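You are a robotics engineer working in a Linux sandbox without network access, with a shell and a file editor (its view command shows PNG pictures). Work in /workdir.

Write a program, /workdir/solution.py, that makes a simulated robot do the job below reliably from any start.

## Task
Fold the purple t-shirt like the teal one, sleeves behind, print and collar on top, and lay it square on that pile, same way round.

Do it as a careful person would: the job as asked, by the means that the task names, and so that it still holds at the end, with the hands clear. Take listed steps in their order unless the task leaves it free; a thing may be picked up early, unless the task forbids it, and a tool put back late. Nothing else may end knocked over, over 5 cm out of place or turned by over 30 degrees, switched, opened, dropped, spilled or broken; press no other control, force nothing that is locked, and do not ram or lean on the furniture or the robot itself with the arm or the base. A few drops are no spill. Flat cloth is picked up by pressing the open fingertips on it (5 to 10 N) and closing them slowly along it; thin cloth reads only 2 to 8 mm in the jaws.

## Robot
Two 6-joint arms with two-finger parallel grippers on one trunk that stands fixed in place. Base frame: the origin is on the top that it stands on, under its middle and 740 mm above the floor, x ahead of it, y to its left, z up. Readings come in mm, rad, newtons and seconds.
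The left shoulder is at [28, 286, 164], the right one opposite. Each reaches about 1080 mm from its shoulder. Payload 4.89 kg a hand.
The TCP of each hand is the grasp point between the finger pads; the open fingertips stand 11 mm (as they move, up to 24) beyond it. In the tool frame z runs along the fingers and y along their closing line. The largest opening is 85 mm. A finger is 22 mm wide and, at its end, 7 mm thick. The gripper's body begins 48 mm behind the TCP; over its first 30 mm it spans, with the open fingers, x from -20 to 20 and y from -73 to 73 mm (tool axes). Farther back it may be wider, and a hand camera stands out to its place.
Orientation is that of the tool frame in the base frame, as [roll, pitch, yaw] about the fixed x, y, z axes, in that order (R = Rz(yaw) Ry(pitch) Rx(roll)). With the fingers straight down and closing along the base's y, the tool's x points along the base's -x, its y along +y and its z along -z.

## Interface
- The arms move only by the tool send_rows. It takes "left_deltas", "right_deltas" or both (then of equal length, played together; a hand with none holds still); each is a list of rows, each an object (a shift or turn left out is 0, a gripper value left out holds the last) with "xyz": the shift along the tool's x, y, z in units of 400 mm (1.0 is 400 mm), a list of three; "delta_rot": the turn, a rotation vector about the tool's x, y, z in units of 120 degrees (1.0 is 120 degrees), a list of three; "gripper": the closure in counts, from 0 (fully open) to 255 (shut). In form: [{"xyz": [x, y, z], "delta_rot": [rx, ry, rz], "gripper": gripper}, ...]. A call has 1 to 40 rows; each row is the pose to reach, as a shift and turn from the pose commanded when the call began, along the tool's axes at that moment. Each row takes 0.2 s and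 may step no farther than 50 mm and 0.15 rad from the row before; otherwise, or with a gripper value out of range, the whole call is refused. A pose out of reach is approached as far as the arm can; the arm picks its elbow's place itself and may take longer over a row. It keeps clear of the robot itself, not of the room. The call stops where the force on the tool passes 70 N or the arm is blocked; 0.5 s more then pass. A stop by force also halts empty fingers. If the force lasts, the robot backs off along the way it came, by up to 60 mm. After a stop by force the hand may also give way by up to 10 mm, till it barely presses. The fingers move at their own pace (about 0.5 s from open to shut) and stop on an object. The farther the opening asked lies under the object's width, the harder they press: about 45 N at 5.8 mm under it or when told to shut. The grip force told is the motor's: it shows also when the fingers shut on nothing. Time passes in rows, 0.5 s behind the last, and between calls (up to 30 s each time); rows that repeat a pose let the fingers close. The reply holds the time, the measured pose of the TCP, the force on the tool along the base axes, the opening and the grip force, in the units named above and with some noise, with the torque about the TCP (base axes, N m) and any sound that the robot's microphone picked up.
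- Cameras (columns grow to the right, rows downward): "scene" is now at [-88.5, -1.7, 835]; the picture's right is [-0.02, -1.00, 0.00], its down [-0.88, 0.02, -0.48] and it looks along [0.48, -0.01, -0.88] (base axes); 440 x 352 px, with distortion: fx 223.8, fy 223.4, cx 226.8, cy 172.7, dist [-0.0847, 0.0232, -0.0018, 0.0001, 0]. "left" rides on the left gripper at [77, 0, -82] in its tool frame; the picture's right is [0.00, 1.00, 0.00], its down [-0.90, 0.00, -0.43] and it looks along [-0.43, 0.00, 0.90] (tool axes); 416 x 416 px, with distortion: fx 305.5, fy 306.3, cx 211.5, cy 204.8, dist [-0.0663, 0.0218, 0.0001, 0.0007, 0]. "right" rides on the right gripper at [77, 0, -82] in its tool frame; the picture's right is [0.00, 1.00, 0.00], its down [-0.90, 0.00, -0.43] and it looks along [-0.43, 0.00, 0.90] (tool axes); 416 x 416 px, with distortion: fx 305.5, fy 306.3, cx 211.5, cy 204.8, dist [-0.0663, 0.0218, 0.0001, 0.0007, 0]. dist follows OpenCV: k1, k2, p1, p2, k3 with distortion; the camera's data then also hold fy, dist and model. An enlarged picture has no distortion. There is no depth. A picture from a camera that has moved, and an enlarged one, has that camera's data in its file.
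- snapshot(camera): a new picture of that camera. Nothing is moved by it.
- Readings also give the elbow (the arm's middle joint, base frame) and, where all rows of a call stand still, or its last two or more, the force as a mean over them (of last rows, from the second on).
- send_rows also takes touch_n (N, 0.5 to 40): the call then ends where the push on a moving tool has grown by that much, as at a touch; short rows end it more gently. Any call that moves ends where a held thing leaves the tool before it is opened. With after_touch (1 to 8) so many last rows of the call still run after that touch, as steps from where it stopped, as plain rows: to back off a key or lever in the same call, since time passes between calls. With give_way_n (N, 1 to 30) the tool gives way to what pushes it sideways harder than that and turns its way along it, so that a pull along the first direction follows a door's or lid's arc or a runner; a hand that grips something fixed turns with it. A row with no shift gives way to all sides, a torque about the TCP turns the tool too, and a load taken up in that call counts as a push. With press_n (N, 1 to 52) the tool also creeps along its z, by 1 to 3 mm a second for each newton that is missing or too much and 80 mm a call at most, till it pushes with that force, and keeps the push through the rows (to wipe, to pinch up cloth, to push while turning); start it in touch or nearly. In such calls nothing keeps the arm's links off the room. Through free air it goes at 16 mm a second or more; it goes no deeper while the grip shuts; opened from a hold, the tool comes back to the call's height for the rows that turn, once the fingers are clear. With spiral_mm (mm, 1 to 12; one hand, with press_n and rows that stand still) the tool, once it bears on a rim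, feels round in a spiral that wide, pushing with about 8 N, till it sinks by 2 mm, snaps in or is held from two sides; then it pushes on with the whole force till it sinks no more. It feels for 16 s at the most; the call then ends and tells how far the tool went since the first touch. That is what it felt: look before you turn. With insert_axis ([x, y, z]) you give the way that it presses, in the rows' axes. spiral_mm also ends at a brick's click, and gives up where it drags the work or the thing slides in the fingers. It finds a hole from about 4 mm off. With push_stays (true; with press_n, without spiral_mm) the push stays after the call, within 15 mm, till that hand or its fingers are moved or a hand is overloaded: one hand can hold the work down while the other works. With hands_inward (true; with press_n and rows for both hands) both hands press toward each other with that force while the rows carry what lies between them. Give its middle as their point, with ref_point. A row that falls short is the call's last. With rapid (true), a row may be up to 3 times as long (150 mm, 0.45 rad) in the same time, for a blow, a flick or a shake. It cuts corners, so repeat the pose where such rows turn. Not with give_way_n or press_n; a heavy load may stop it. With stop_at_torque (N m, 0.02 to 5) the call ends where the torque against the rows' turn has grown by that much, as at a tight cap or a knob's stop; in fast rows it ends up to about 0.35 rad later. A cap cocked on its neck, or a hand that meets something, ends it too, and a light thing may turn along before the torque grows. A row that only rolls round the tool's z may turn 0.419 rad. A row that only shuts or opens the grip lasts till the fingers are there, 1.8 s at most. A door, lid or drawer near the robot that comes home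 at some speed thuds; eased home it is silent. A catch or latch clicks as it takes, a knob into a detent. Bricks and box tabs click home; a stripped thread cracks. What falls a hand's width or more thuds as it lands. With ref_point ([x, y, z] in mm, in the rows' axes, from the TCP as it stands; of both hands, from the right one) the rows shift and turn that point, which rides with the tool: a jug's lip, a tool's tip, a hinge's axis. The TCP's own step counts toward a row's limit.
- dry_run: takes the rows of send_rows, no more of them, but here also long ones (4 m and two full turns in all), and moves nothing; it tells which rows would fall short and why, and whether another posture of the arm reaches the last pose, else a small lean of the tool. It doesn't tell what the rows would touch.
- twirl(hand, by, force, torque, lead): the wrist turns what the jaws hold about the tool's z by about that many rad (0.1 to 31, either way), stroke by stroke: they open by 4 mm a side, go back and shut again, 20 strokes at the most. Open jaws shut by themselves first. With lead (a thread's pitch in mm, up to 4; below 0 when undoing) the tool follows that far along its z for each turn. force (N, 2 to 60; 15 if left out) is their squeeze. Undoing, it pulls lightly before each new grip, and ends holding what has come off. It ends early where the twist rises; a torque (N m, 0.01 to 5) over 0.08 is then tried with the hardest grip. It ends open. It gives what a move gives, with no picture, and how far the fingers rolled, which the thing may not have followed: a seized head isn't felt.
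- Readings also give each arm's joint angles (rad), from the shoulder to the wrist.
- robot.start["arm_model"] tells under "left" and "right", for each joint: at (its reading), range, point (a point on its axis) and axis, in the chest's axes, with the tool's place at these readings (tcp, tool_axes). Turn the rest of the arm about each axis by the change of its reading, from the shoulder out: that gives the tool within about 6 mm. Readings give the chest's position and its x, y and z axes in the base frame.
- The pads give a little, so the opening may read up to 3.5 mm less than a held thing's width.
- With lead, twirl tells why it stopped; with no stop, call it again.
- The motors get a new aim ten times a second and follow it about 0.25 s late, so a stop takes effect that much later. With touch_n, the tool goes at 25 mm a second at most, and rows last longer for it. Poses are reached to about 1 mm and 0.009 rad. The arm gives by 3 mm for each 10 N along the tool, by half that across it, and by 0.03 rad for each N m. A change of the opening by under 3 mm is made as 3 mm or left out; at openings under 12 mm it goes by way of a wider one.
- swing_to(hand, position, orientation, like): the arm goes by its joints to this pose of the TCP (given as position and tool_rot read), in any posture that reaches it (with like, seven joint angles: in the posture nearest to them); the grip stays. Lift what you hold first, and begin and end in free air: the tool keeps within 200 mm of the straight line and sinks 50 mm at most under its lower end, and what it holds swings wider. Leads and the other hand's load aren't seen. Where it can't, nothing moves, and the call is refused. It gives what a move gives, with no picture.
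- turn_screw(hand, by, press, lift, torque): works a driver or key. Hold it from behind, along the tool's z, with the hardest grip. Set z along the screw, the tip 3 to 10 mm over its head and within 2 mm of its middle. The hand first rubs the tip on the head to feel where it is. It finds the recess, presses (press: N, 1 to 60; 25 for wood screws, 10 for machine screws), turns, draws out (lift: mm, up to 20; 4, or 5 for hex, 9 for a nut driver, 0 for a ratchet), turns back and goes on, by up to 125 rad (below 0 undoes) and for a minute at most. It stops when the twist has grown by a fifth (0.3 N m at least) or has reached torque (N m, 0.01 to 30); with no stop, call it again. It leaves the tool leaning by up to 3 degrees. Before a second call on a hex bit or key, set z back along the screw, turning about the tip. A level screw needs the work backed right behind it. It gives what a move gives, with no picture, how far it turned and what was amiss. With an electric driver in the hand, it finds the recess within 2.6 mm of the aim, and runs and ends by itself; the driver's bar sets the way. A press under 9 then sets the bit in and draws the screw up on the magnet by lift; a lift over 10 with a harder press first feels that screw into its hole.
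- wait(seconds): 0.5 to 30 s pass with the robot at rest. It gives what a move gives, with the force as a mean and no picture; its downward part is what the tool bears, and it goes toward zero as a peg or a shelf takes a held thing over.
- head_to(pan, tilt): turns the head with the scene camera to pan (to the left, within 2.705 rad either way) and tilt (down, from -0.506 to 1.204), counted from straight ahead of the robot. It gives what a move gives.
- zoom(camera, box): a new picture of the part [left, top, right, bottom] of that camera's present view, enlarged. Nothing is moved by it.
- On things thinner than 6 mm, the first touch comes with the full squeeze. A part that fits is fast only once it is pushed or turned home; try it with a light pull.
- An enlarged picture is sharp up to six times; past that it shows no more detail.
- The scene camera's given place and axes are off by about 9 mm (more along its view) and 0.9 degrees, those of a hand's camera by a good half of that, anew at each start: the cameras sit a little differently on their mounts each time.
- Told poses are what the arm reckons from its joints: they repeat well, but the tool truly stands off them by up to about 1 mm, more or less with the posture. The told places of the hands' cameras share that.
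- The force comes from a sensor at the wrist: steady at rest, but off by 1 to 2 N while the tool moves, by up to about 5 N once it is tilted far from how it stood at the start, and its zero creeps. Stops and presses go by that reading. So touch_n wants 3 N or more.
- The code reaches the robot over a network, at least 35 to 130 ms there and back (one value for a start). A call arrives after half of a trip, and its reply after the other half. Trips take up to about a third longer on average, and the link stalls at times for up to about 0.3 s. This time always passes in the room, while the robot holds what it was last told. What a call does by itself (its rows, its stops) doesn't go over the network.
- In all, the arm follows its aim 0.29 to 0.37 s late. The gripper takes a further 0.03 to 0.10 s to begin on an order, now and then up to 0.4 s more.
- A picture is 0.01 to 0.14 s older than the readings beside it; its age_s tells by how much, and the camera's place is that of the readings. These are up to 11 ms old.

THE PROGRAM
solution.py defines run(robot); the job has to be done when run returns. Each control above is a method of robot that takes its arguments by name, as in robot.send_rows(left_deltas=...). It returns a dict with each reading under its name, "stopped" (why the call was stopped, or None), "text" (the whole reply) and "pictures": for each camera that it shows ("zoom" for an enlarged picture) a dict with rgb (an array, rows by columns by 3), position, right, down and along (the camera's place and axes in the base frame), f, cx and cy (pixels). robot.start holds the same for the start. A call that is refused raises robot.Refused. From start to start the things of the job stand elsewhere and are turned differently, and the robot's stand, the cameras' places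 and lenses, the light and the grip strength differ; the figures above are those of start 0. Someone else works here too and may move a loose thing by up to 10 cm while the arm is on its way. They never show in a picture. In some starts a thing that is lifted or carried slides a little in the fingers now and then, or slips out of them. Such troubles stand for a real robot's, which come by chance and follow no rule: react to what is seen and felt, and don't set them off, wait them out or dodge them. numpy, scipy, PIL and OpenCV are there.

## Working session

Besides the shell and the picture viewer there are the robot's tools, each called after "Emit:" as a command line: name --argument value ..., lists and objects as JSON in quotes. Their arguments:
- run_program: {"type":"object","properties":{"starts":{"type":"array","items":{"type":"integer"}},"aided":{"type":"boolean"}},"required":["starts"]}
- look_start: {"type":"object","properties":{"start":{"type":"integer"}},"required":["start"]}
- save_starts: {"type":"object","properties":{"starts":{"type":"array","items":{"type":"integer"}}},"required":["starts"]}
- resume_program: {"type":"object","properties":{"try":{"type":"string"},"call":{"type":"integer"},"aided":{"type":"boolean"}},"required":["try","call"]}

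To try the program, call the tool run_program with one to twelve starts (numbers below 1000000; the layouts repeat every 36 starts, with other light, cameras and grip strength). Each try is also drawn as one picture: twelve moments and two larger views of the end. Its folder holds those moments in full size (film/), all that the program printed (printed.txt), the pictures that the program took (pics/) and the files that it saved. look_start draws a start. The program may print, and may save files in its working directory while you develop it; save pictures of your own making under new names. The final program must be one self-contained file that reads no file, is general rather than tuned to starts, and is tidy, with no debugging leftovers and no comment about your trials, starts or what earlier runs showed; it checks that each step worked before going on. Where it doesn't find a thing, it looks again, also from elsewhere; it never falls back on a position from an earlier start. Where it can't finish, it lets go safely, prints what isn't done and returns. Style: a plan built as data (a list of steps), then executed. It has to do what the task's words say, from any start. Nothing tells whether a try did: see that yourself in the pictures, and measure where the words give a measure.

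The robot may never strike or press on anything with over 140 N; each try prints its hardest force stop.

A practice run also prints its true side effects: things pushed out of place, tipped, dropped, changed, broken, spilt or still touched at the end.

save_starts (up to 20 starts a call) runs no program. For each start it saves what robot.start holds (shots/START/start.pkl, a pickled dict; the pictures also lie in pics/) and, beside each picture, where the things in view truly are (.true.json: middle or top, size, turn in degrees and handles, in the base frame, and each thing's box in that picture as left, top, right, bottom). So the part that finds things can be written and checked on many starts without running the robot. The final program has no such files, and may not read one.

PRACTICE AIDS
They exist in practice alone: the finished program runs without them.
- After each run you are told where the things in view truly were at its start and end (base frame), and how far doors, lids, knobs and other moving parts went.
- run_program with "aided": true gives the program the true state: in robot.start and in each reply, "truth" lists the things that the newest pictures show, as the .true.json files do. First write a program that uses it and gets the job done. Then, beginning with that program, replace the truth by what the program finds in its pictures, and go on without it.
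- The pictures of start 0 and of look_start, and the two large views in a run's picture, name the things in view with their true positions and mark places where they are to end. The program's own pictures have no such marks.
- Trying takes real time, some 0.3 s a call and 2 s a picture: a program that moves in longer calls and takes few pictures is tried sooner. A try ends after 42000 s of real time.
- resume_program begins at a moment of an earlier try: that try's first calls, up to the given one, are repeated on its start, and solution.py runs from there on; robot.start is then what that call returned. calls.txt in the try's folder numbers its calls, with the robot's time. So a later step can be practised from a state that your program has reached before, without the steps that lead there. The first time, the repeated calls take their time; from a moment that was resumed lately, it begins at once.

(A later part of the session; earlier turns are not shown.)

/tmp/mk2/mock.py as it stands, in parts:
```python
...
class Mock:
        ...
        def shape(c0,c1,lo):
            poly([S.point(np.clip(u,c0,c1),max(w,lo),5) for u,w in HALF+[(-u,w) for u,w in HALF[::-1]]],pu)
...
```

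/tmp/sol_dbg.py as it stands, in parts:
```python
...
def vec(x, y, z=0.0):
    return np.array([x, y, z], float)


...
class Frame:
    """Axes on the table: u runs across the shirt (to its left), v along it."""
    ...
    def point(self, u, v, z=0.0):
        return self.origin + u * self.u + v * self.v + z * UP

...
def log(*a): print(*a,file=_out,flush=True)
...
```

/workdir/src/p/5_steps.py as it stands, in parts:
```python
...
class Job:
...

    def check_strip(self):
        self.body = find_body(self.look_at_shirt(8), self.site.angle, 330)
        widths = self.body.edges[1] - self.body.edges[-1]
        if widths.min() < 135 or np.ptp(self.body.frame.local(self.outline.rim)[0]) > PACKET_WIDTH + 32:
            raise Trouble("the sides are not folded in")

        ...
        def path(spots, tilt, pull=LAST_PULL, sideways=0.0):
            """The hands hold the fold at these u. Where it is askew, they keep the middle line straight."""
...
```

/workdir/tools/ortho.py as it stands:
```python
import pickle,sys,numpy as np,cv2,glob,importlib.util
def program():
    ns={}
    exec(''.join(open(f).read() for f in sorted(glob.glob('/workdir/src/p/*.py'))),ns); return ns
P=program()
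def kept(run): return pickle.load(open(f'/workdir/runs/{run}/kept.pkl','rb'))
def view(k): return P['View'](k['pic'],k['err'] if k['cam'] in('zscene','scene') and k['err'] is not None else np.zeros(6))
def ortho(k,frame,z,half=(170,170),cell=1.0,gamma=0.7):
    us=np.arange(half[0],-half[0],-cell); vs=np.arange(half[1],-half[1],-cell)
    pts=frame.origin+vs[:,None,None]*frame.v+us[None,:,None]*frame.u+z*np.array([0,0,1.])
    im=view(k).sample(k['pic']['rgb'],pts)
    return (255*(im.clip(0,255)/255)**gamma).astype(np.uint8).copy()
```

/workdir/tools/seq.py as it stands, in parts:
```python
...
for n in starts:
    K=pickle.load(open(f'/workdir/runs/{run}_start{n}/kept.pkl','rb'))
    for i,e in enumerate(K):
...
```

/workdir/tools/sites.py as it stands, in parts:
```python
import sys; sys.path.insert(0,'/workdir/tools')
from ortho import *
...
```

View /workdir/view/b.png

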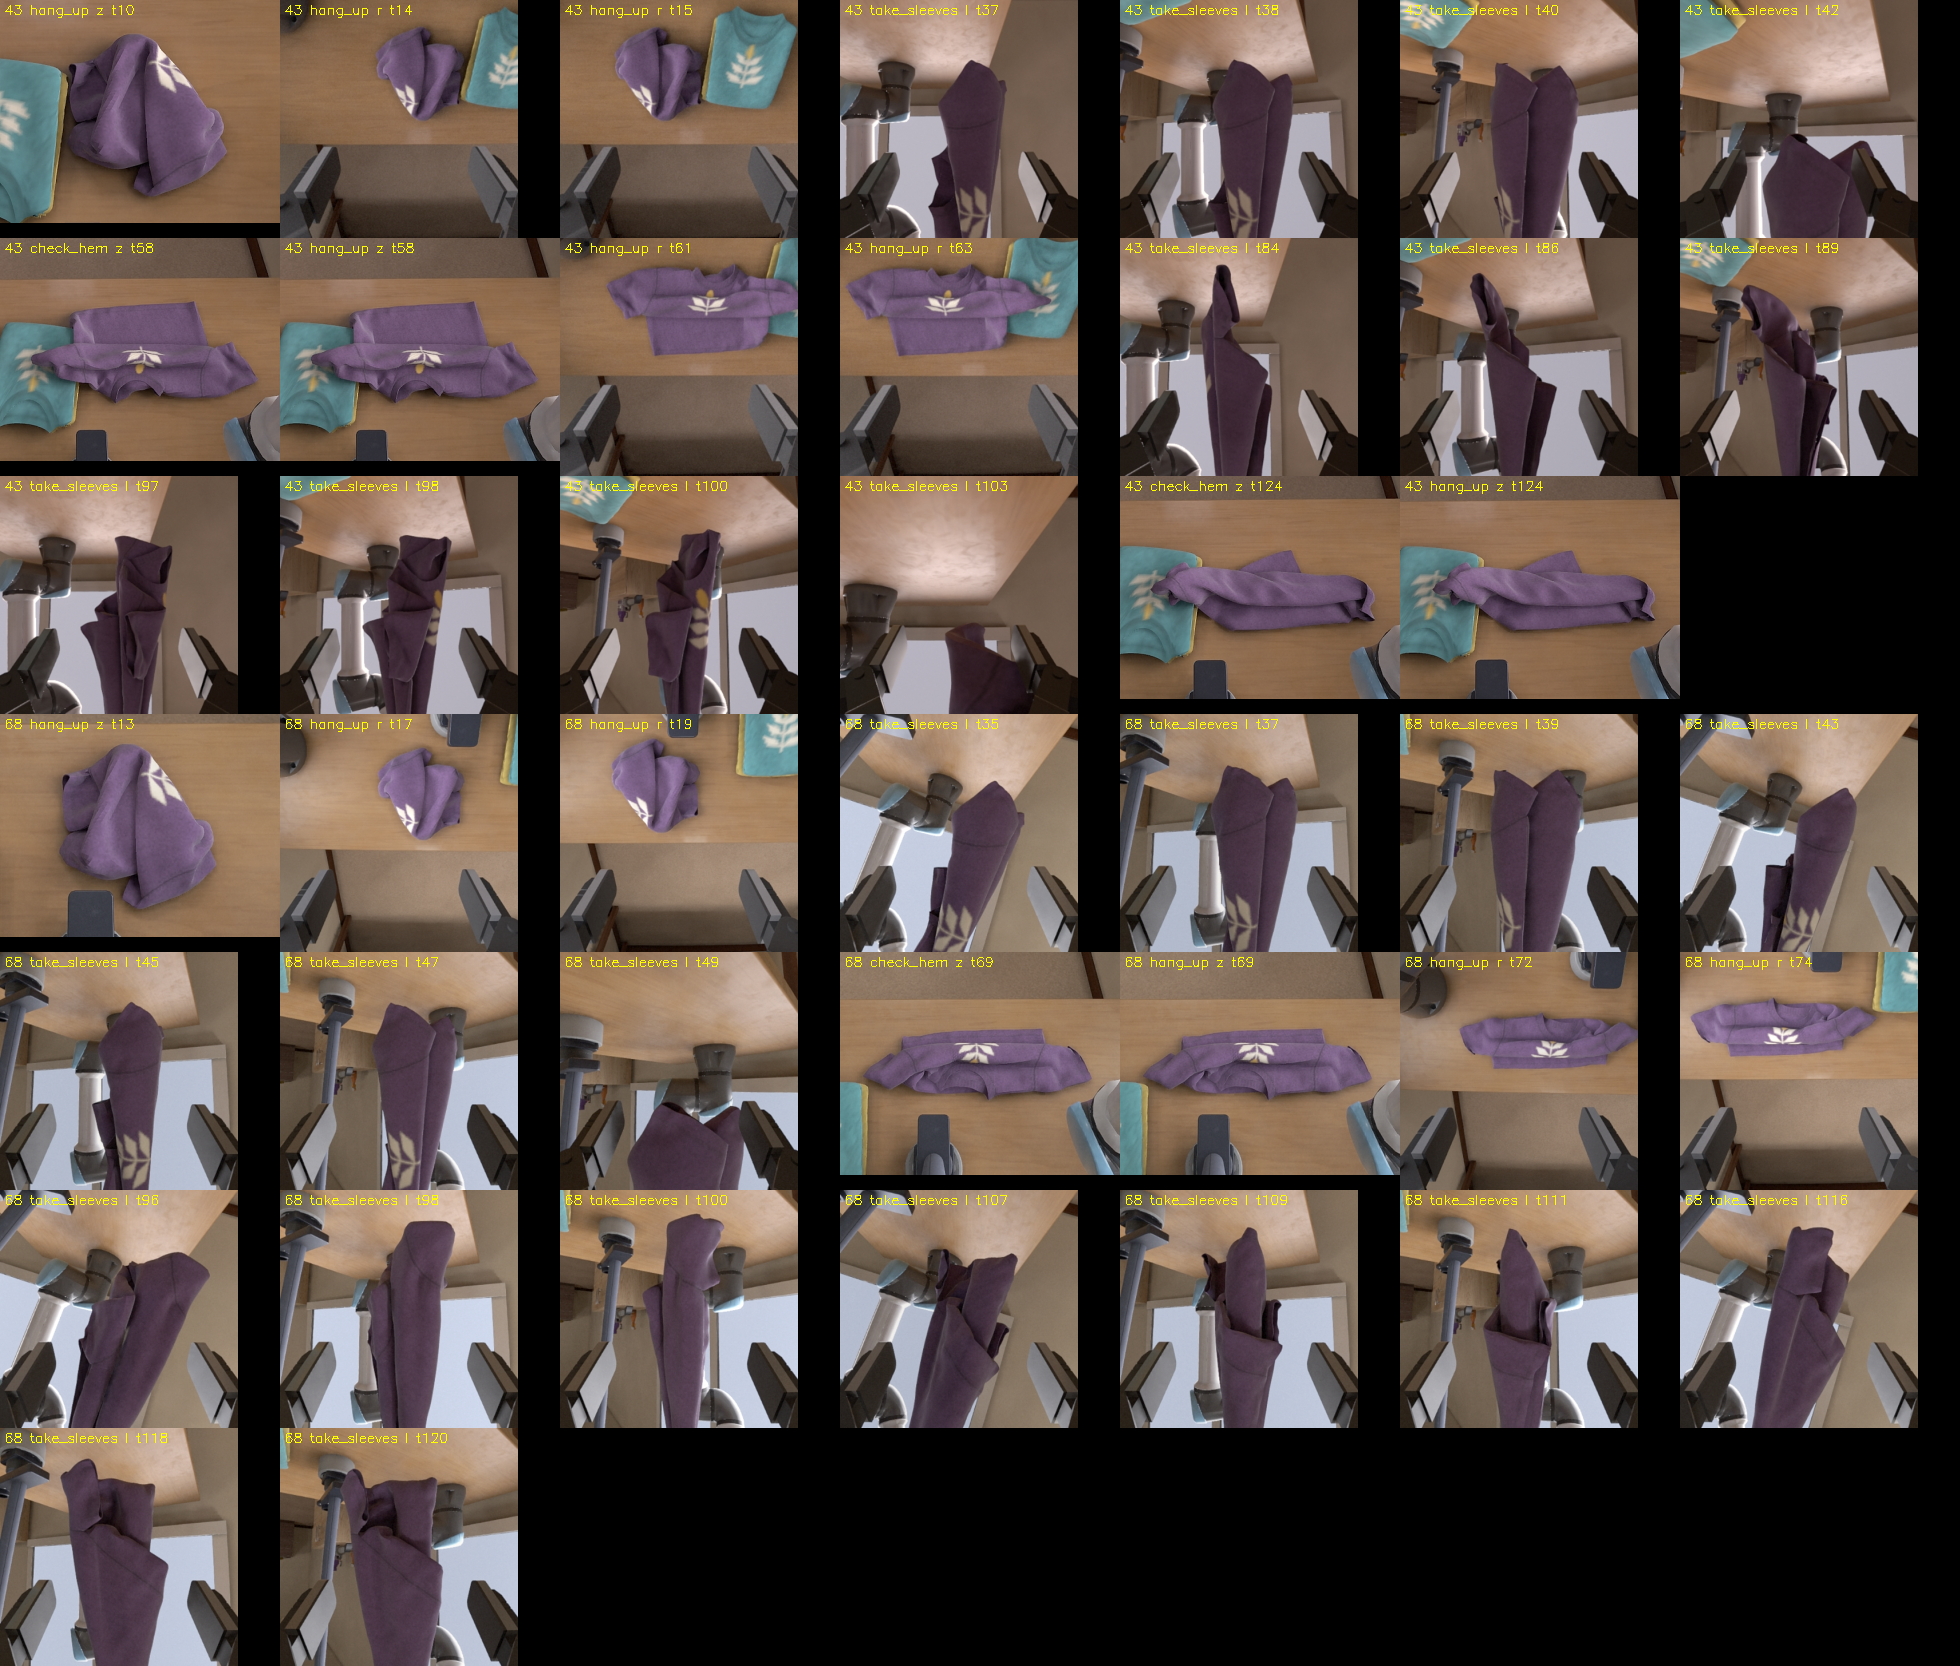

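```bash
cd /workdir && python3 tools/seq.py 018 57,38,49,48,54 172 7 280 50 s; for n in 57 38 49; do grep -v "dry:" runs/018_start$n/log.txt | cut -c1-130 | grep -v "take_sl\|calib" | head -42; grep "dry:" runs/018_start$n/log.txt | cut -c1-200 | sed 's/[0-9.]\+/N/g; s/\(N, \)\+//' | sort | uniq -c | sort -rn | head -4; done
```

```text
survey send_rows 11  t 11.0 real 16  l[560, 170, 380] w0.0 r[560, -170, 380] w0.0
site 642.0 [ 245. -229.    0.] -0.27 [584.  64.   0.] 2.86
hang_up send_rows 10  t 15.1 real 23  l[170, 195, 370] w85.2 r[480, -495, 299] w84.8
hang_up send_rows 4  t 17.1 real 25  l[170, 95, 370] w85.2 r[480, -495, 299] w84.8
hang_up send_rows 22  t 22.6 real 30  l[118, 52, 70] w45.2
hang_up send_rows 3  t 25.1 real 59  l[118, 52, 28] w45.2
hang_up send_rows 6 P t 32.8 real 227  l[119, 52, 27] w3.6
hang_up send_rows 23  t 38.2 real 304  l[371, 62, 616] w3.2
lay_out send_rows 16  t 69.2 real 721  l[175, 295, 381] w3.2 r[175, -155, 378] w3.2
lay_out send_rows 17  t 73.5 real 793  l[559, 266, 79] w3.2 r[560, -125, 78] w3.2
lay_out send_rows 4  t 75.5 real 812  l[559, 266, 169] w50.4 r[560, -125, 168] w50.0
check_hem send_rows 12  t 78.7 real 814  l[559, 170, 380] w50.4 r[560, -170, 380] w50.0
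turn_over send_rows 9  t 82.8 real 819  l[292, 192, 71] w36.4 r[328, -83, 70] w36.0
turn_over send_rows 3  t 85.4 real 830  l[293, 192, 29] w36.4 r[329, -83, 28] w36.0
turn_over send_rows 6 P t 88.2 real 860  l[294, 192, 26] w2.8 r[330, -82, 26] w3.2
turn_over send_rows 21  t 93.2 real 927  l[89, 111, 467] w2.8 r[94, -171, 468] w3.2
turn_over send_rows 16  t 97.3 real 997  l[85, 110, 34] w2.8 r[86, -175, 36] w3.2
turn_over send_rows 4  t 99.9 real 1079  l[85, 111, 122] w31.6 r[85, -175, 122] w32.0
site 642.0 [ 245. -228.    0.] -0.28 [-96. -32.   0.] 3.14
check_spread send_rows 12  t 103.2 real 1141  l[560, 170, 379] w31.6 r[561, -171, 378] w32.0
!! check_spread Trouble('the shirt does not lie spread out')
hang_up send_rows 10  t 106.7 real 1205  l[170, 7, 370] w85.2 r[480, -495, 299] w84.8
hang_up send_rows 4  t 108.7 real 1232  l[169, -94, 369] w85.2 r[480, -495, 299] w84.8
hang_up send_rows 14  t 114.3 real 1329  l[25, 67, 71] w45.2
hang_up send_rows 3  t 115.3 real 1347  l[25, 68, 69] w45.2
!! hang_up Trouble("something is in the fingers' way")
hang_up send_rows 6  t 117.3 real 1383  l[26, 68, 159] w40.4
hang_up send_rows 20  t 122.2 real 1474  l[560, 170, 380] w40.4 r[561, -170, 378] w84.8
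hang_up send_rows 10  t 125.4 real 1541  l[170, 8, 370] w85.2 r[480, -495, 299] w84.8
hang_up send_rows 4  t 127.5 real 1587  l[170, -92, 370] w85.2 r[480, -495, 299] w84.8
hang_up send_rows 19  t 132.5 real 1687  l[52, 120, 69] w45.2
hang_up send_rows 3  t 135.6 real 1759 stopped in row 3 (left hand): the force on the tool changed by as much as was asked; the co
hang_up send_rows 6 P t 143.0 real 1944  l[53, 118, 32] w2.8
hang_up send_rows 20  t 147.8 real 2007  l[372, 60, 617] w2.4
lay_out send_rows 17  t 179.0 real 2361  l[175, 230, 379] w2.4 r[176, -246, 379] w2.4
lay_out send_rows 18  t 183.4 real 2412  l[561, 188, 79] w2.4 r[560, -202, 78] w2.4
lay_out send_rows 4  t 185.5 real 2427  l[560, 188, 169] w50.0 r[561, -202, 169] w50.0
check_hem send_rows 12  t 188.7 real 2429  l[560, 170, 380] w50.0 r[561, -170, 380] w50.0
!! check_hem Trouble('the hem does not lie flat')
      6    dry: left hand would fall short: row N (row N: the arm would meet the robot's body; short by N mm and N rad; another posture of the arm reaches the last pose)
      2    dry: left hand would fall short: row N (row N: the arm would meet the robot's body; short by N mm and N rad; another posture of the arm reaches th
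      1    dry: left hand would fall short: row N (row N: the arm would meet the robot's body; short by N mm and N rad; another posture of the arm reaches the last p
      1    dry: left hand would fall short: row N (row N: the arm would meet the robot's body; short by N mm and N rad; another posture of the arm reaches the
survey send_rows 11  t 9.6 real 13  l[561, 170, 380] w0.0 r[560, -170, 380] w0.0
site 448.0 [125. 216.   0.] -2.82 [   0. -104.    0.] 0.0
hang_up send_rows 9  t 12.8 real 18  l[479, 495, 300] w85.1 r[242, -79, 370] w85.1
hang_up send_rows 4  t 14.4 real 21  l[480, 495, 300] w85.1 r[242, 21, 369] w85.1
hang_up send_rows 7  t 16.8 real 23  r[343, 30, 68] w45.3
hang_up send_rows 3  t 19.1 real 41  r[343, 31, 26] w45.3
hang_up send_rows 6 P t 26.4 real 200  r[343, 31, 26] w3.9
hang_up send_rows 14  t 29.8 real 247  r[335, -59, 617] w3.9
lay_out send_rows 12  t 50.4 real 513  l[544, 151, 379] w3.9 r[544, -290, 380] w3.9
lay_out send_rows 18  t 54.7 real 582  l[175, 125, 79] w3.9 r[176, -265, 79] w3.9
lay_out send_rows 4  t 56.6 real 598  l[175, 125, 169] w50.8 r[176, -265, 169] w50.4
check_hem send_rows 11  t 59.6 real 600  l[560, 170, 380] w50.4 r[561, -168, 380] w50.4
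turn_over send_rows 9  t 63.0 real 605  l[345, 61, 70] w36.8 r[364, -214, 70] w36.3
turn_over send_rows 3  t 65.4 real 617  l[345, 61, 28] w36.3 r[366, -214, 28] w36.3
turn_over send_rows 6 P t 68.4 real 672  l[345, 61, 27] w2.3 r[366, -213, 27] w2.3
turn_over send_rows 18  t 72.7 real 721  l[480, 36, 466] w2.3 r[479, -244, 467] w2.3
turn_over send_rows 15  t 76.4 real 766  l[118, 39, 200] w2.3 r[124, -238, 199] w2.3
turn_over send_rows 12  t 79.6 real 803  l[402, 38, 41] w2.3 r[402, -246, 38] w2.3
turn_over send_rows 4  t 81.2 real 816  l[428, 37, 125] w24.4 r[427, -246, 122] w24.4
site 448.0 [125. 216.   0.] -2.83 [   0. -104.    0.] 0.0
check_spread send_rows 8  t 83.5 real 818  l[561, 170, 380] w24.4 r[559, -169, 379] w24.4
fold_left send_rows 9  t 86.7 real 822  l[293, 93, 70] w32.4
fold_left send_rows 3  t 89.0 real 841  l[293, 92, 28] w32.4
fold_left send_rows 6 P t 91.6 real 879  l[294, 92, 28] w3.2
fold_left send_rows 8  t 93.9 real 918  l[282, -131, 41] w3.2
fold_left send_rows 4  t 95.3 real 936  l[280, -158, 126] w23.9
check_left send_rows 12  t 98.5 real 939  l[560, 169, 381] w23.9
fold_right send_rows 9  t 102.4 real 944  r[313, -275, 68] w32.4
fold_right send_rows 3  t 105.0 real 966 stopped in row 3 (right hand): the force on the tool changed by as much as was asked; the
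fold_right send_rows 6 P t 107.6 real 1017  r[313, -274, 30] w3.2
fold_right send_rows 8  t 110.7 real 1083  r[298, -104, 51] w2.8
fold_right send_rows 4  t 112.3 real 1110  r[296, -78, 136] w23.9
check_packet send_rows 9  t 114.8 real 1116  r[560, -170, 381] w23.9
stack send_rows 12  t 156.3 real 1197  l[212, -113, 79] w46.0
stack send_rows 3  t 158.6 real 1206  l[213, -114, 37] w46.0
stack send_rows 6 P t 162.2 real 1273  l[213, -114, 28] w3.2
stack send_rows 8  t 164.5 real 1315  l[312, -115, 321] w3.2
stack send_rows 14  t 168.2 real 1375  l[-8, 168, 309] w2.8
stack send_rows 14  t 171.7 real 1452  l[182, 234, 106] w2.8
PULL [18.  0.]
stack send_rows 3  t 173.1 real 1494  l[204, 242, 77] w2.8
stack send_rows 4  t 174.7 real 1528  l[234, 252, 162] w28.1
      8    dry: left hand would fall short: row N (row N: the arm would meet the robot's body; short by N mm and N rad; another posture of the arm reaches the last pose)
      6    dry: left hand would fall short: row N (row N: the arm would meet the robot's body; short by N mm and N rad; no clear posture reaches the last pose from here; it does with 
      5    dry: left hand would fall short: row N (row N: the arm would meet the robot's body; short by N mm and N rad; no clear posture reaches the last pose from here; it doe
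      4    dry: left hand would fall short: row N (row N: the arm would meet the robot's body; short by N mm and N rad; no clear posture reaches the last pose from here; it do
survey send_rows 11  t 9.5 real 14  l[561, 169, 380] w0.0 r[560, -169, 380] w0.0
site 450.0 [197. 220.   0.] -3.01 [   0. -144.    0.] 0.0
hang_up send_rows 9  t 12.7 real 20  l[480, 495, 300] w85.1 r[219, -93, 371] w85.1
hang_up send_rows 4  t 14.3 real 22  l[480, 495, 300] w85.1 r[220, 8, 369] w85.1
hang_up send_rows 7  t 16.6 real 24  r[268, 51, 69] w45.2
hang_up send_rows 3  t 18.9 real 50  r[268, 51, 26] w45.2
hang_up send_rows 6 P t 26.0 real 210  r[268, 51, 26] w4.0
hang_up send_rows 14  t 29.6 real 262  r[341, -59, 618] w3.6
lay_out send_rows 12  t 46.3 real 492  l[546, 148, 379] w3.6 r[547, -288, 381] w4.0
lay_out send_rows 18  t 50.5 real 566  l[175, 126, 79] w3.2 r[177, -266, 79] w3.6
lay_out send_rows 4  t 52.2 real 581  l[174, 126, 169] w50.0 r[177, -265, 169] w50.4
check_hem send_rows 11  t 55.2 real 583  l[560, 170, 380] w50.0 r[561, -170, 380] w50.4
turn_over send_rows 9  t 58.5 real 588  l[354, 60, 70] w35.9 r[374, -217, 70] w36.5
turn_over send_rows 3  t 60.8 real 602  l[354, 60, 28] w35.9 r[374, -217, 28] w36.5
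turn_over send_rows 6 P t 64.2 real 661  l[354, 59, 26] w2.5 r[374, -217, 27] w2.5
turn_over send_rows 18  t 68.5 real 721  l[481, -2, 466] w2.5 r[478, -286, 468] w2.5
turn_over send_rows 15  t 72.1 real 765  l[118, 0, 199] w2.5 r[124, -276, 198] w2.5
turn_over send_rows 12  t 75.3 real 807  l[414, 0, 40] w2.5 r[414, -287, 40] w2.5
turn_over send_rows 4  t 77.0 real 819  l[441, 0, 125] w24.3 r[440, -287, 124] w24.3
site 450.0 [197. 220.   0.] -3.01 [   0. -144.    0.] 0.0
check_spread send_rows 8  t 79.4 real 820  l[560, 170, 381] w24.3 r[560, -170, 380] w24.3
fold_left send_rows 10  t 82.8 real 825  l[272, 22, 70] w32.5
fold_left send_rows 3  t 85.1 real 844  l[274, 22, 30] w32.5
fold_left send_rows 6 P t 87.2 real 885  l[273, 22, 30] w2.9
fold_left send_rows 8  t 89.4 real 924  l[264, -133, 41] w2.9
fold_left send_rows 4  t 90.9 real 940  l[262, -159, 125] w23.6
check_left send_rows 12  t 93.9 real 942  l[560, 171, 381] w23.6
fold_right send_rows 10  t 97.1 real 946  r[305, -316, 70] w32.5
fold_right send_rows 3  t 99.5 real 961  r[305, -316, 28] w32.5
fold_right send_rows 6 P t 102.1 real 1002  r[306, -315, 27] w2.1
fold_right send_rows 8  t 104.3 real 1041  r[285, -108, 52] w2.1
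fold_right send_rows 4  t 106.0 real 1071  r[283, -82, 136] w23.9
check_packet send_rows 9  t 108.5 real 1074  r[560, -169, 377] w23.9
stack send_rows 12  t 138.2 real 1158  l[222, -142, 78] w45.6
stack send_rows 3  t 140.5 real 1180  l[222, -142, 36] w45.6
stack send_rows 6 P t 148.1 real 1340  l[223, -143, 29] w4.0
stack send_rows 8  t 150.4 real 1391  l[320, -136, 320] w3.6
stack send_rows 14  t 154.1 real 1485  l[51, 200, 313] w3.6
stack send_rows 14  t 157.6 real 1582  l[256, 227, 108] w3.6
PULL [60.5  7.9]
stack send_rows 5  t 159.3 real 1639  l[323, 227, 80] w3.6
stack send_rows 4  t 161.0 real 1672  l[354, 231, 165] w27.6
     46    dry: left hand would fall short: row N (row N: the arm would meet the robot's body; short by N mm and N rad; another posture of the arm reaches the last pose)
      8    dry: left hand would fall short: row N (row N: the arm would meet the robot's body; short by N mm and N rad; another posture of the arm reaches the last pose) | right h
      8    dry: left hand would fall short: row N (row N: the arm would meet the robot's body; short by N mm and N rad; another posture of the arm reaches the last pos
      5    dry: left hand would fall short: row N (row N: the arm would meet the robot's body; short by N mm and N rad; another posture of the arm reaches the last pose) | right ha
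```

View /workdir/view/b.png

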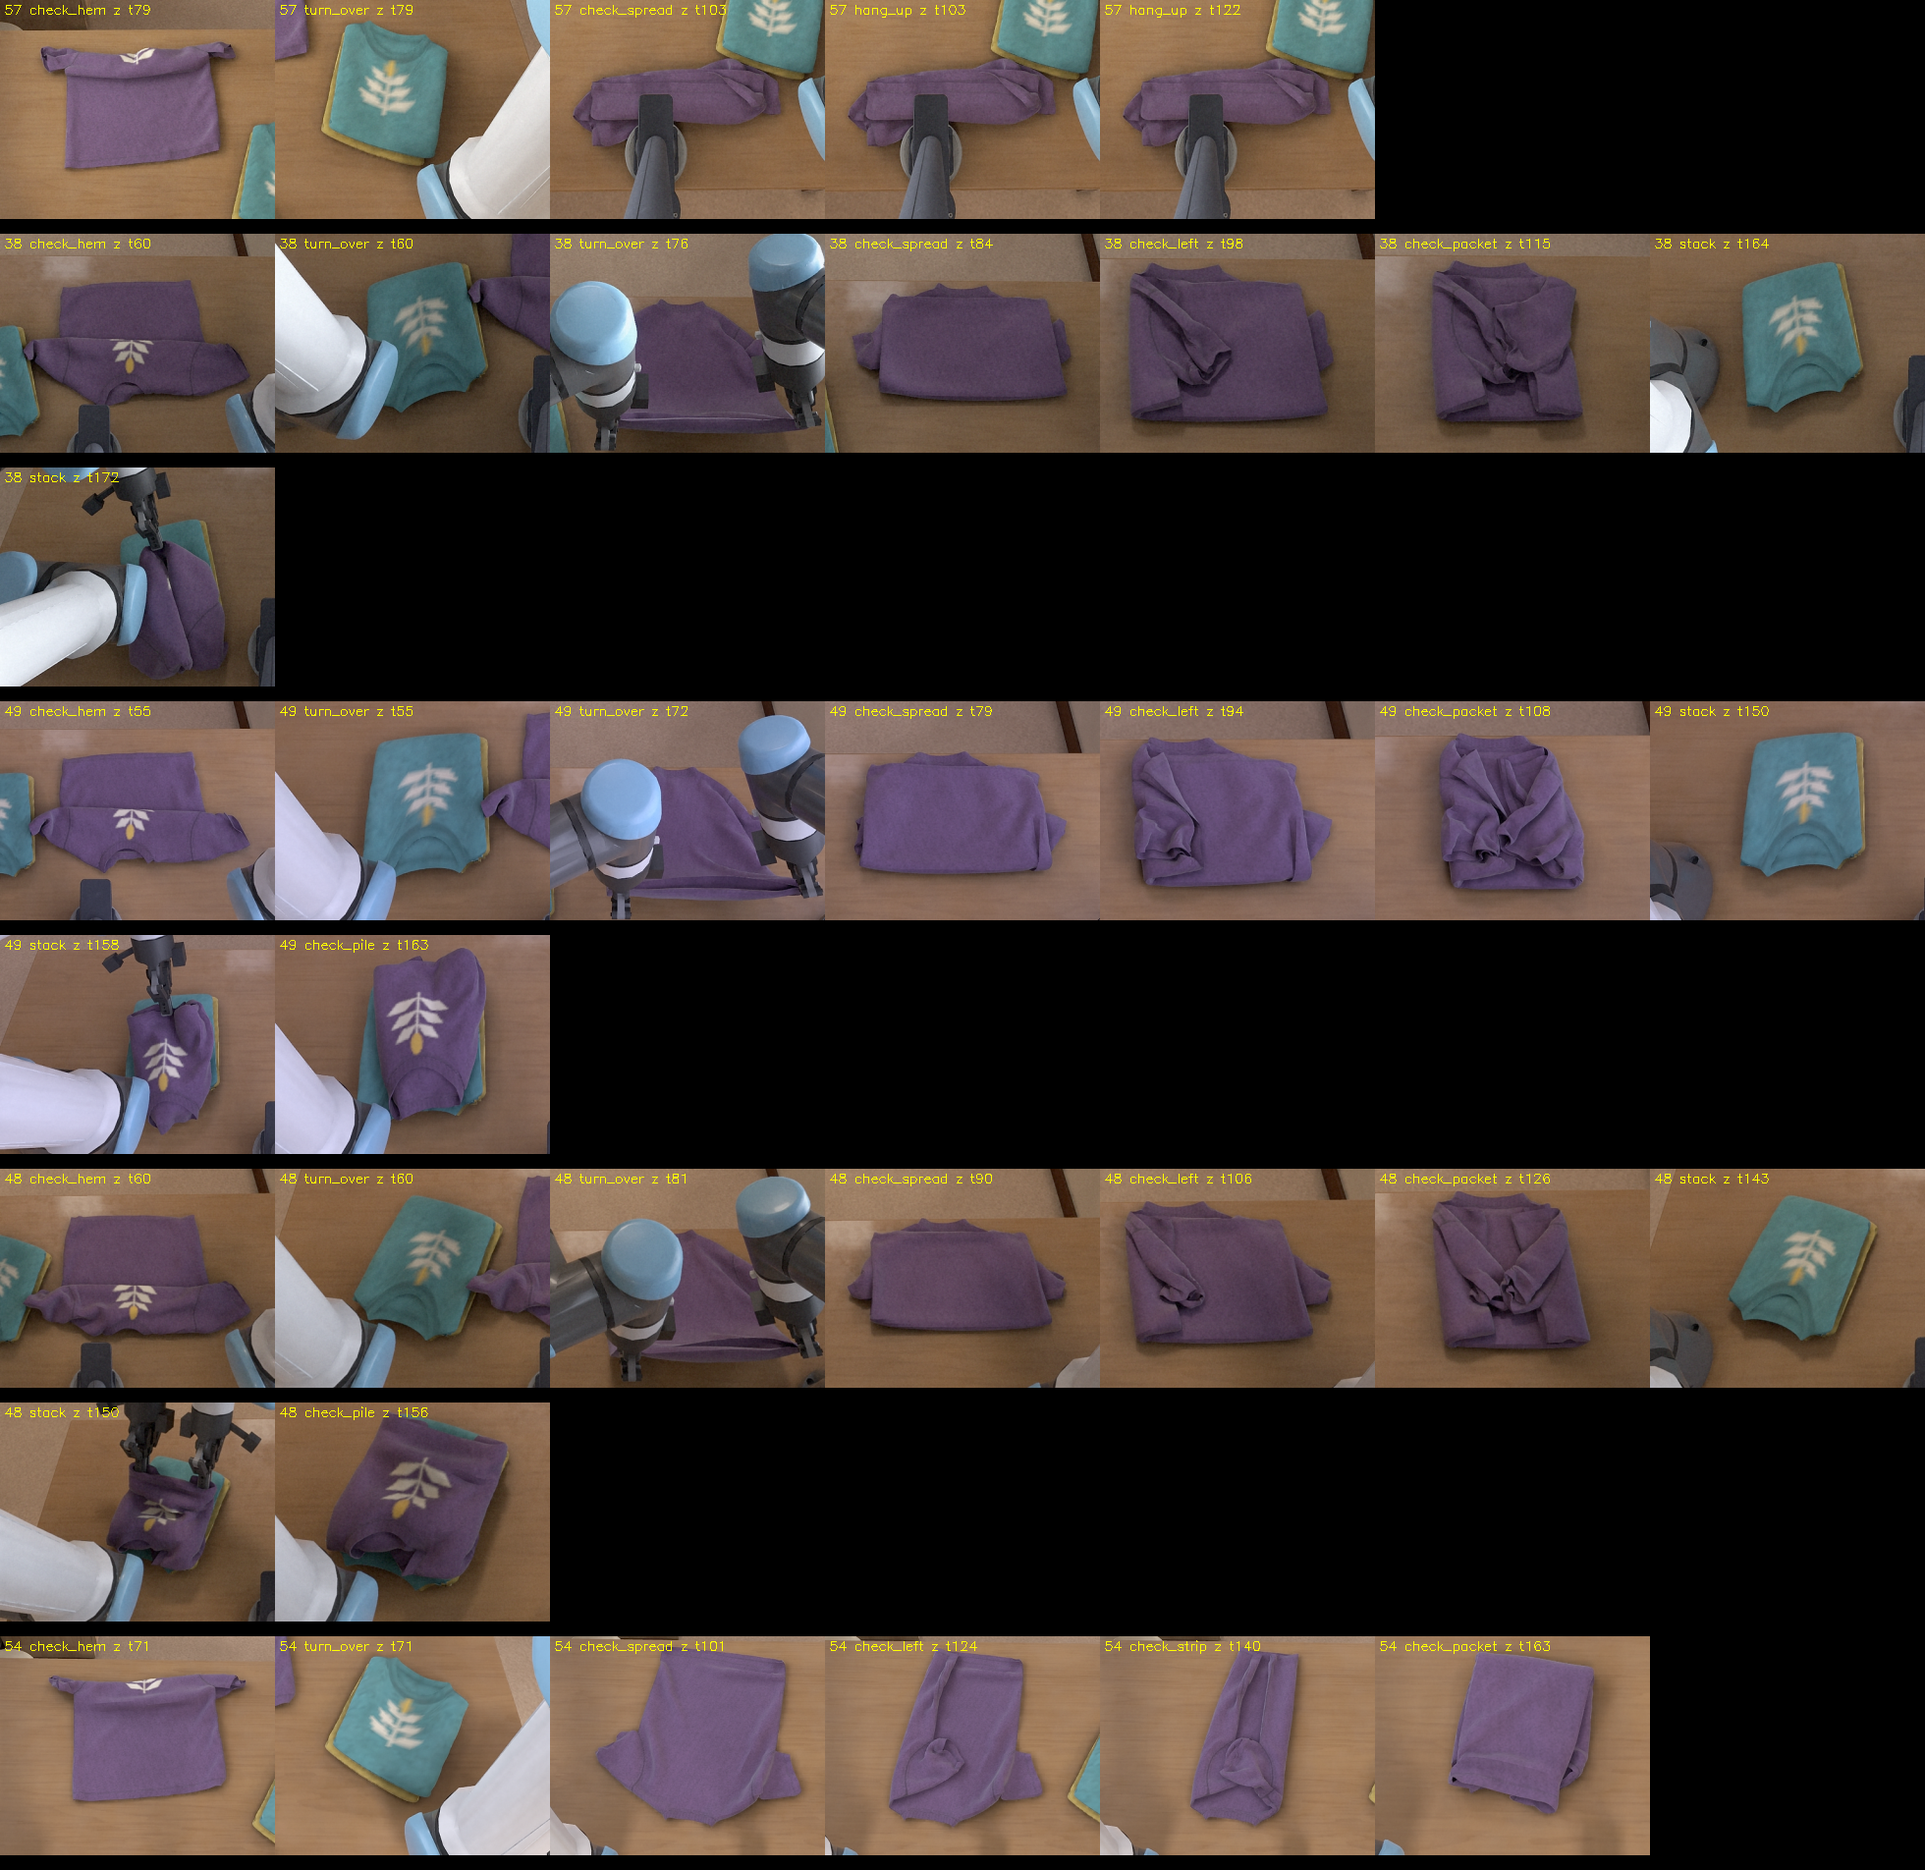

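```bash
cd /workdir && cat > tools/flat.py <<'E'
import sys; sys.path.insert(0,'/workdir/tools')
from ortho import *
globals().update({k:v for k,v in P.items() if not k.startswith('__')})
# flat.py run_start,... : top views of the stages on the site
rows=[]; c=float(sys.argv[2]) if len(sys.argv)>2 else 1.4
for r in sys.argv[1].split(','):
    run,n=r.split('_'); d=f'{run}_start{n}'; K=kept(d)
    L=[l for l in open(f'/workdir/runs/{d}/log.txt') if l.startswith('site')]
    if len(L)<2: continue
    l=L[1].replace('[',' ').replace(']',' ').split(); S=Frame(vec(float(l[6]),float(l[7])),float(l[9])); edge=float(l[1]); row=[]
    for tag in ('check_spread','check_left','check_strip','check_packet'):
        Q=[k for k in K if k['tag']==tag and k['cam']=='zscene']
        F=Frame(S.point(0,215),S.angle)
        if len(Q)<2: im=ortho(K[0],F,5,(260 if tag in('check_spread','check_left') else 150,260),c)*0
        else:
            im=ortho(Q[1],F,5 if tag=='check_spread' else 10,(260 if tag in('check_spread','check_left') else 150,260),c); h,w=im.shape[:2]
            for u in (-94,94): cv2.line(im,(int(w/2-u/c),0),(int(w/2-u/c),h),(255,255,0),1)
        cv2.putText(im,f'{r} {tag[6:]}',(3,14),0,0.5,(0,255,255),1); row.append(im)
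    rows.append(np.hstack(row))
if len(sys.argv)>3:
    rows+=[rows[0]*0]*(len(rows)%2); rows=[np.hstack(rows[i:i+2]) for i in range(0,len(rows),2)]
cv2.imwrite('/workdir/view/b.png',np.vstack(rows)[...,::-1])
E
python3 tools/flat.py 018_69,018_52,018_54,016_5,016_26 1.3; for n in 69 52; do grep "fold_\|stack" runs/018_start$n/log.txt | grep -v dry | cut -c1-120; done
```

```text
fold_left send_rows 14  t 95.6 real 872  l[98, 115, 71] w32.0 r[383, 181, 69] w31.6
fold_left send_rows 3  t 98.0 real 882  l[99, 115, 28] w32.0 r[383, 181, 27] w31.6
fold_left send_rows 6 P t 105.0 real 988  l[99, 114, 27] w2.4 r[384, 182, 27] w6.0
fold_left send_rows 8  t 107.3 real 1034  l[102, -4, 33] w2.4 r[381, -48, 38] w2.8
fold_left send_rows 4  t 108.8 real 1056  l[102, -30, 118] w24.4 r[382, -74, 122] w24.0
fold_right send_rows 17  t 117.6 real 1071  l[414, -194, 70] w32.4 r[107, -164, 70] w32.0
fold_right send_rows 3  t 120.1 real 1087  l[415, -193, 28] w32.4 r[104, -166, 26] w32.0
fold_right send_rows 6 P t 127.8 real 1240  l[416, -193, 28] w5.6 r[104, -166, 26] w3.2
fold_right send_rows 8  t 130.2 real 1287  l[404, -9, 45] w5.2 r[104, -47, 36] w3.2
fold_right send_rows 4  t 131.7 real 1313  l[403, 18, 129] w24.0 r[103, -22, 121] w24.0
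fold_hem send_rows 13  t 140.3 real 1322  l[81, 41, 75] w40.0 r[90, -97, 72] w40.0
fold_hem send_rows 3  t 142.8 real 1336  l[82, 40, 33] w40.0 r[91, -97, 30] w40.0
fold_hem send_rows 6 P t 150.5 real 1505  l[82, 39, 28] w2.4 r[91, -96, 27] w3.6
fold_hem send_rows 16  t 154.5 real 1612  l[504, 50, 42] w2.0 r[507, -86, 42] w3.2
fold_hem send_rows 4  t 156.0 real 1639  l[530, 50, 126] w24.0 r[533, -86, 126] w24.4
stack send_rows 9  t 162.5 real 1646  l[306, 40, 79] w46.0 r[313, -96, 81] w46.4
stack send_rows 3  t 164.9 real 1678  l[308, 40, 36] w46.0 r[314, -96, 38] w46.4
stack send_rows 6 P t 173.2 real 1954  l[308, 40, 32] w6.4 r[314, -94, 32] w6.0
stack send_rows 9  t 175.8 real 2002  l[407, 42, 342] w6.0 r[412, -95, 341] w4.4
stack send_rows 16  t 180.2 real 2092  l[176, 485, 335] w4.8 r[176, 348, 329] w3.6
stack send_rows 15  t 183.9 real 2181  l[404, 481, 111] w4.8 r[398, 344, 110] w3.6
stack send_rows 3  t 185.5 real 2220  l[429, 481, 80] w4.8 r[422, 343, 81] w3.6
stack send_rows 4  t 187.3 real 2247  l[460, 481, 164] w28.0 r[453, 342, 164] w27.6
fold_left send_rows 13  t 105.4 real 957  l[109, 111, 71] w32.3 r[396, 165, 69] w32.3
fold_left send_rows 3  t 107.8 real 972  l[109, 111, 29] w32.3 r[397, 164, 27] w32.3
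fold_left send_rows 6 P t 115.2 real 1108  l[110, 110, 26] w2.3 r[397, 164, 26] w2.7
fold_left send_rows 8  t 117.6 real 1159  l[112, -5, 33] w2.3 r[394, -40, 37] w2.7
fold_left send_rows 4  t 119.1 real 1176  l[112, -30, 118] w24.3 r[394, -66, 120] w23.6
fold_right send_rows 13  t 126.7 real 1184  l[402, -237, 70] w32.3 r[108, -156, 70] w31.5
fold_right send_rows 3  t 129.2 real 1194  l[402, -238, 28] w32.3 r[107, -158, 28] w31.5
fold_right send_rows 6 P t 136.5 real 1340  l[402, -239, 26] w2.7 r[107, -157, 26] w2.7
fold_right send_rows 9  t 139.1 real 1397  l[397, 14, 46] w2.7 r[108, -42, 35] w2.7
fold_right send_rows 4  t 140.9 real 1431  l[398, 40, 129] w23.6 r[109, -18, 119] w23.9
fold_hem send_rows 13  t 147.9 real 1438  l[88, 42, 74] w39.5 r[92, -89, 74] w39.9
fold_hem send_rows 3  t 150.3 real 1458  l[88, 42, 32] w39.9 r[93, -89, 32] w39.9
fold_hem send_rows 6 P t 157.9 real 1635  l[88, 42, 28] w1.9 r[94, -88, 28] w2.3
fold_hem send_rows 16  t 161.9 real 1727  l[510, 42, 42] w1.9 r[510, -87, 41] w1.9
fold_hem send_rows 4  t 163.4 real 1758  l[536, 42, 127] w23.9 r[537, -88, 125] w23.9
stack send_rows 9  t 170.7 real 1768  l[315, 42, 79] w46.0 r[316, -92, 81] w46.0
stack send_rows 3  t 173.2 real 1794  l[315, 42, 37] w46.0 r[316, -92, 39] w46.0
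stack send_rows 6 P t 182.3 real 2062  l[315, 41, 31] w7.2 r[316, -91, 32] w6.8
stack send_rows 9  t 184.9 real 2141  l[416, 42, 341] w6.8 r[414, -93, 341] w6.5
stack send_rows 14  t 188.8 real 2221  l[146, 336, 334] w6.8 r[204, 216, 329] w5.3
stack send_rows 14  t 192.4 real 2299  l[340, 442, 110] w6.8 r[397, 321, 110] w5.3
stack send_rows 3  t 194.0 real 2335  l[343, 444, 80] w6.8 r[399, 323, 81] w5.3
stack send_rows 4  t 196.2 real 2372  l[357, 451, 165] w27.7 r[413, 331, 163] w28.1
```

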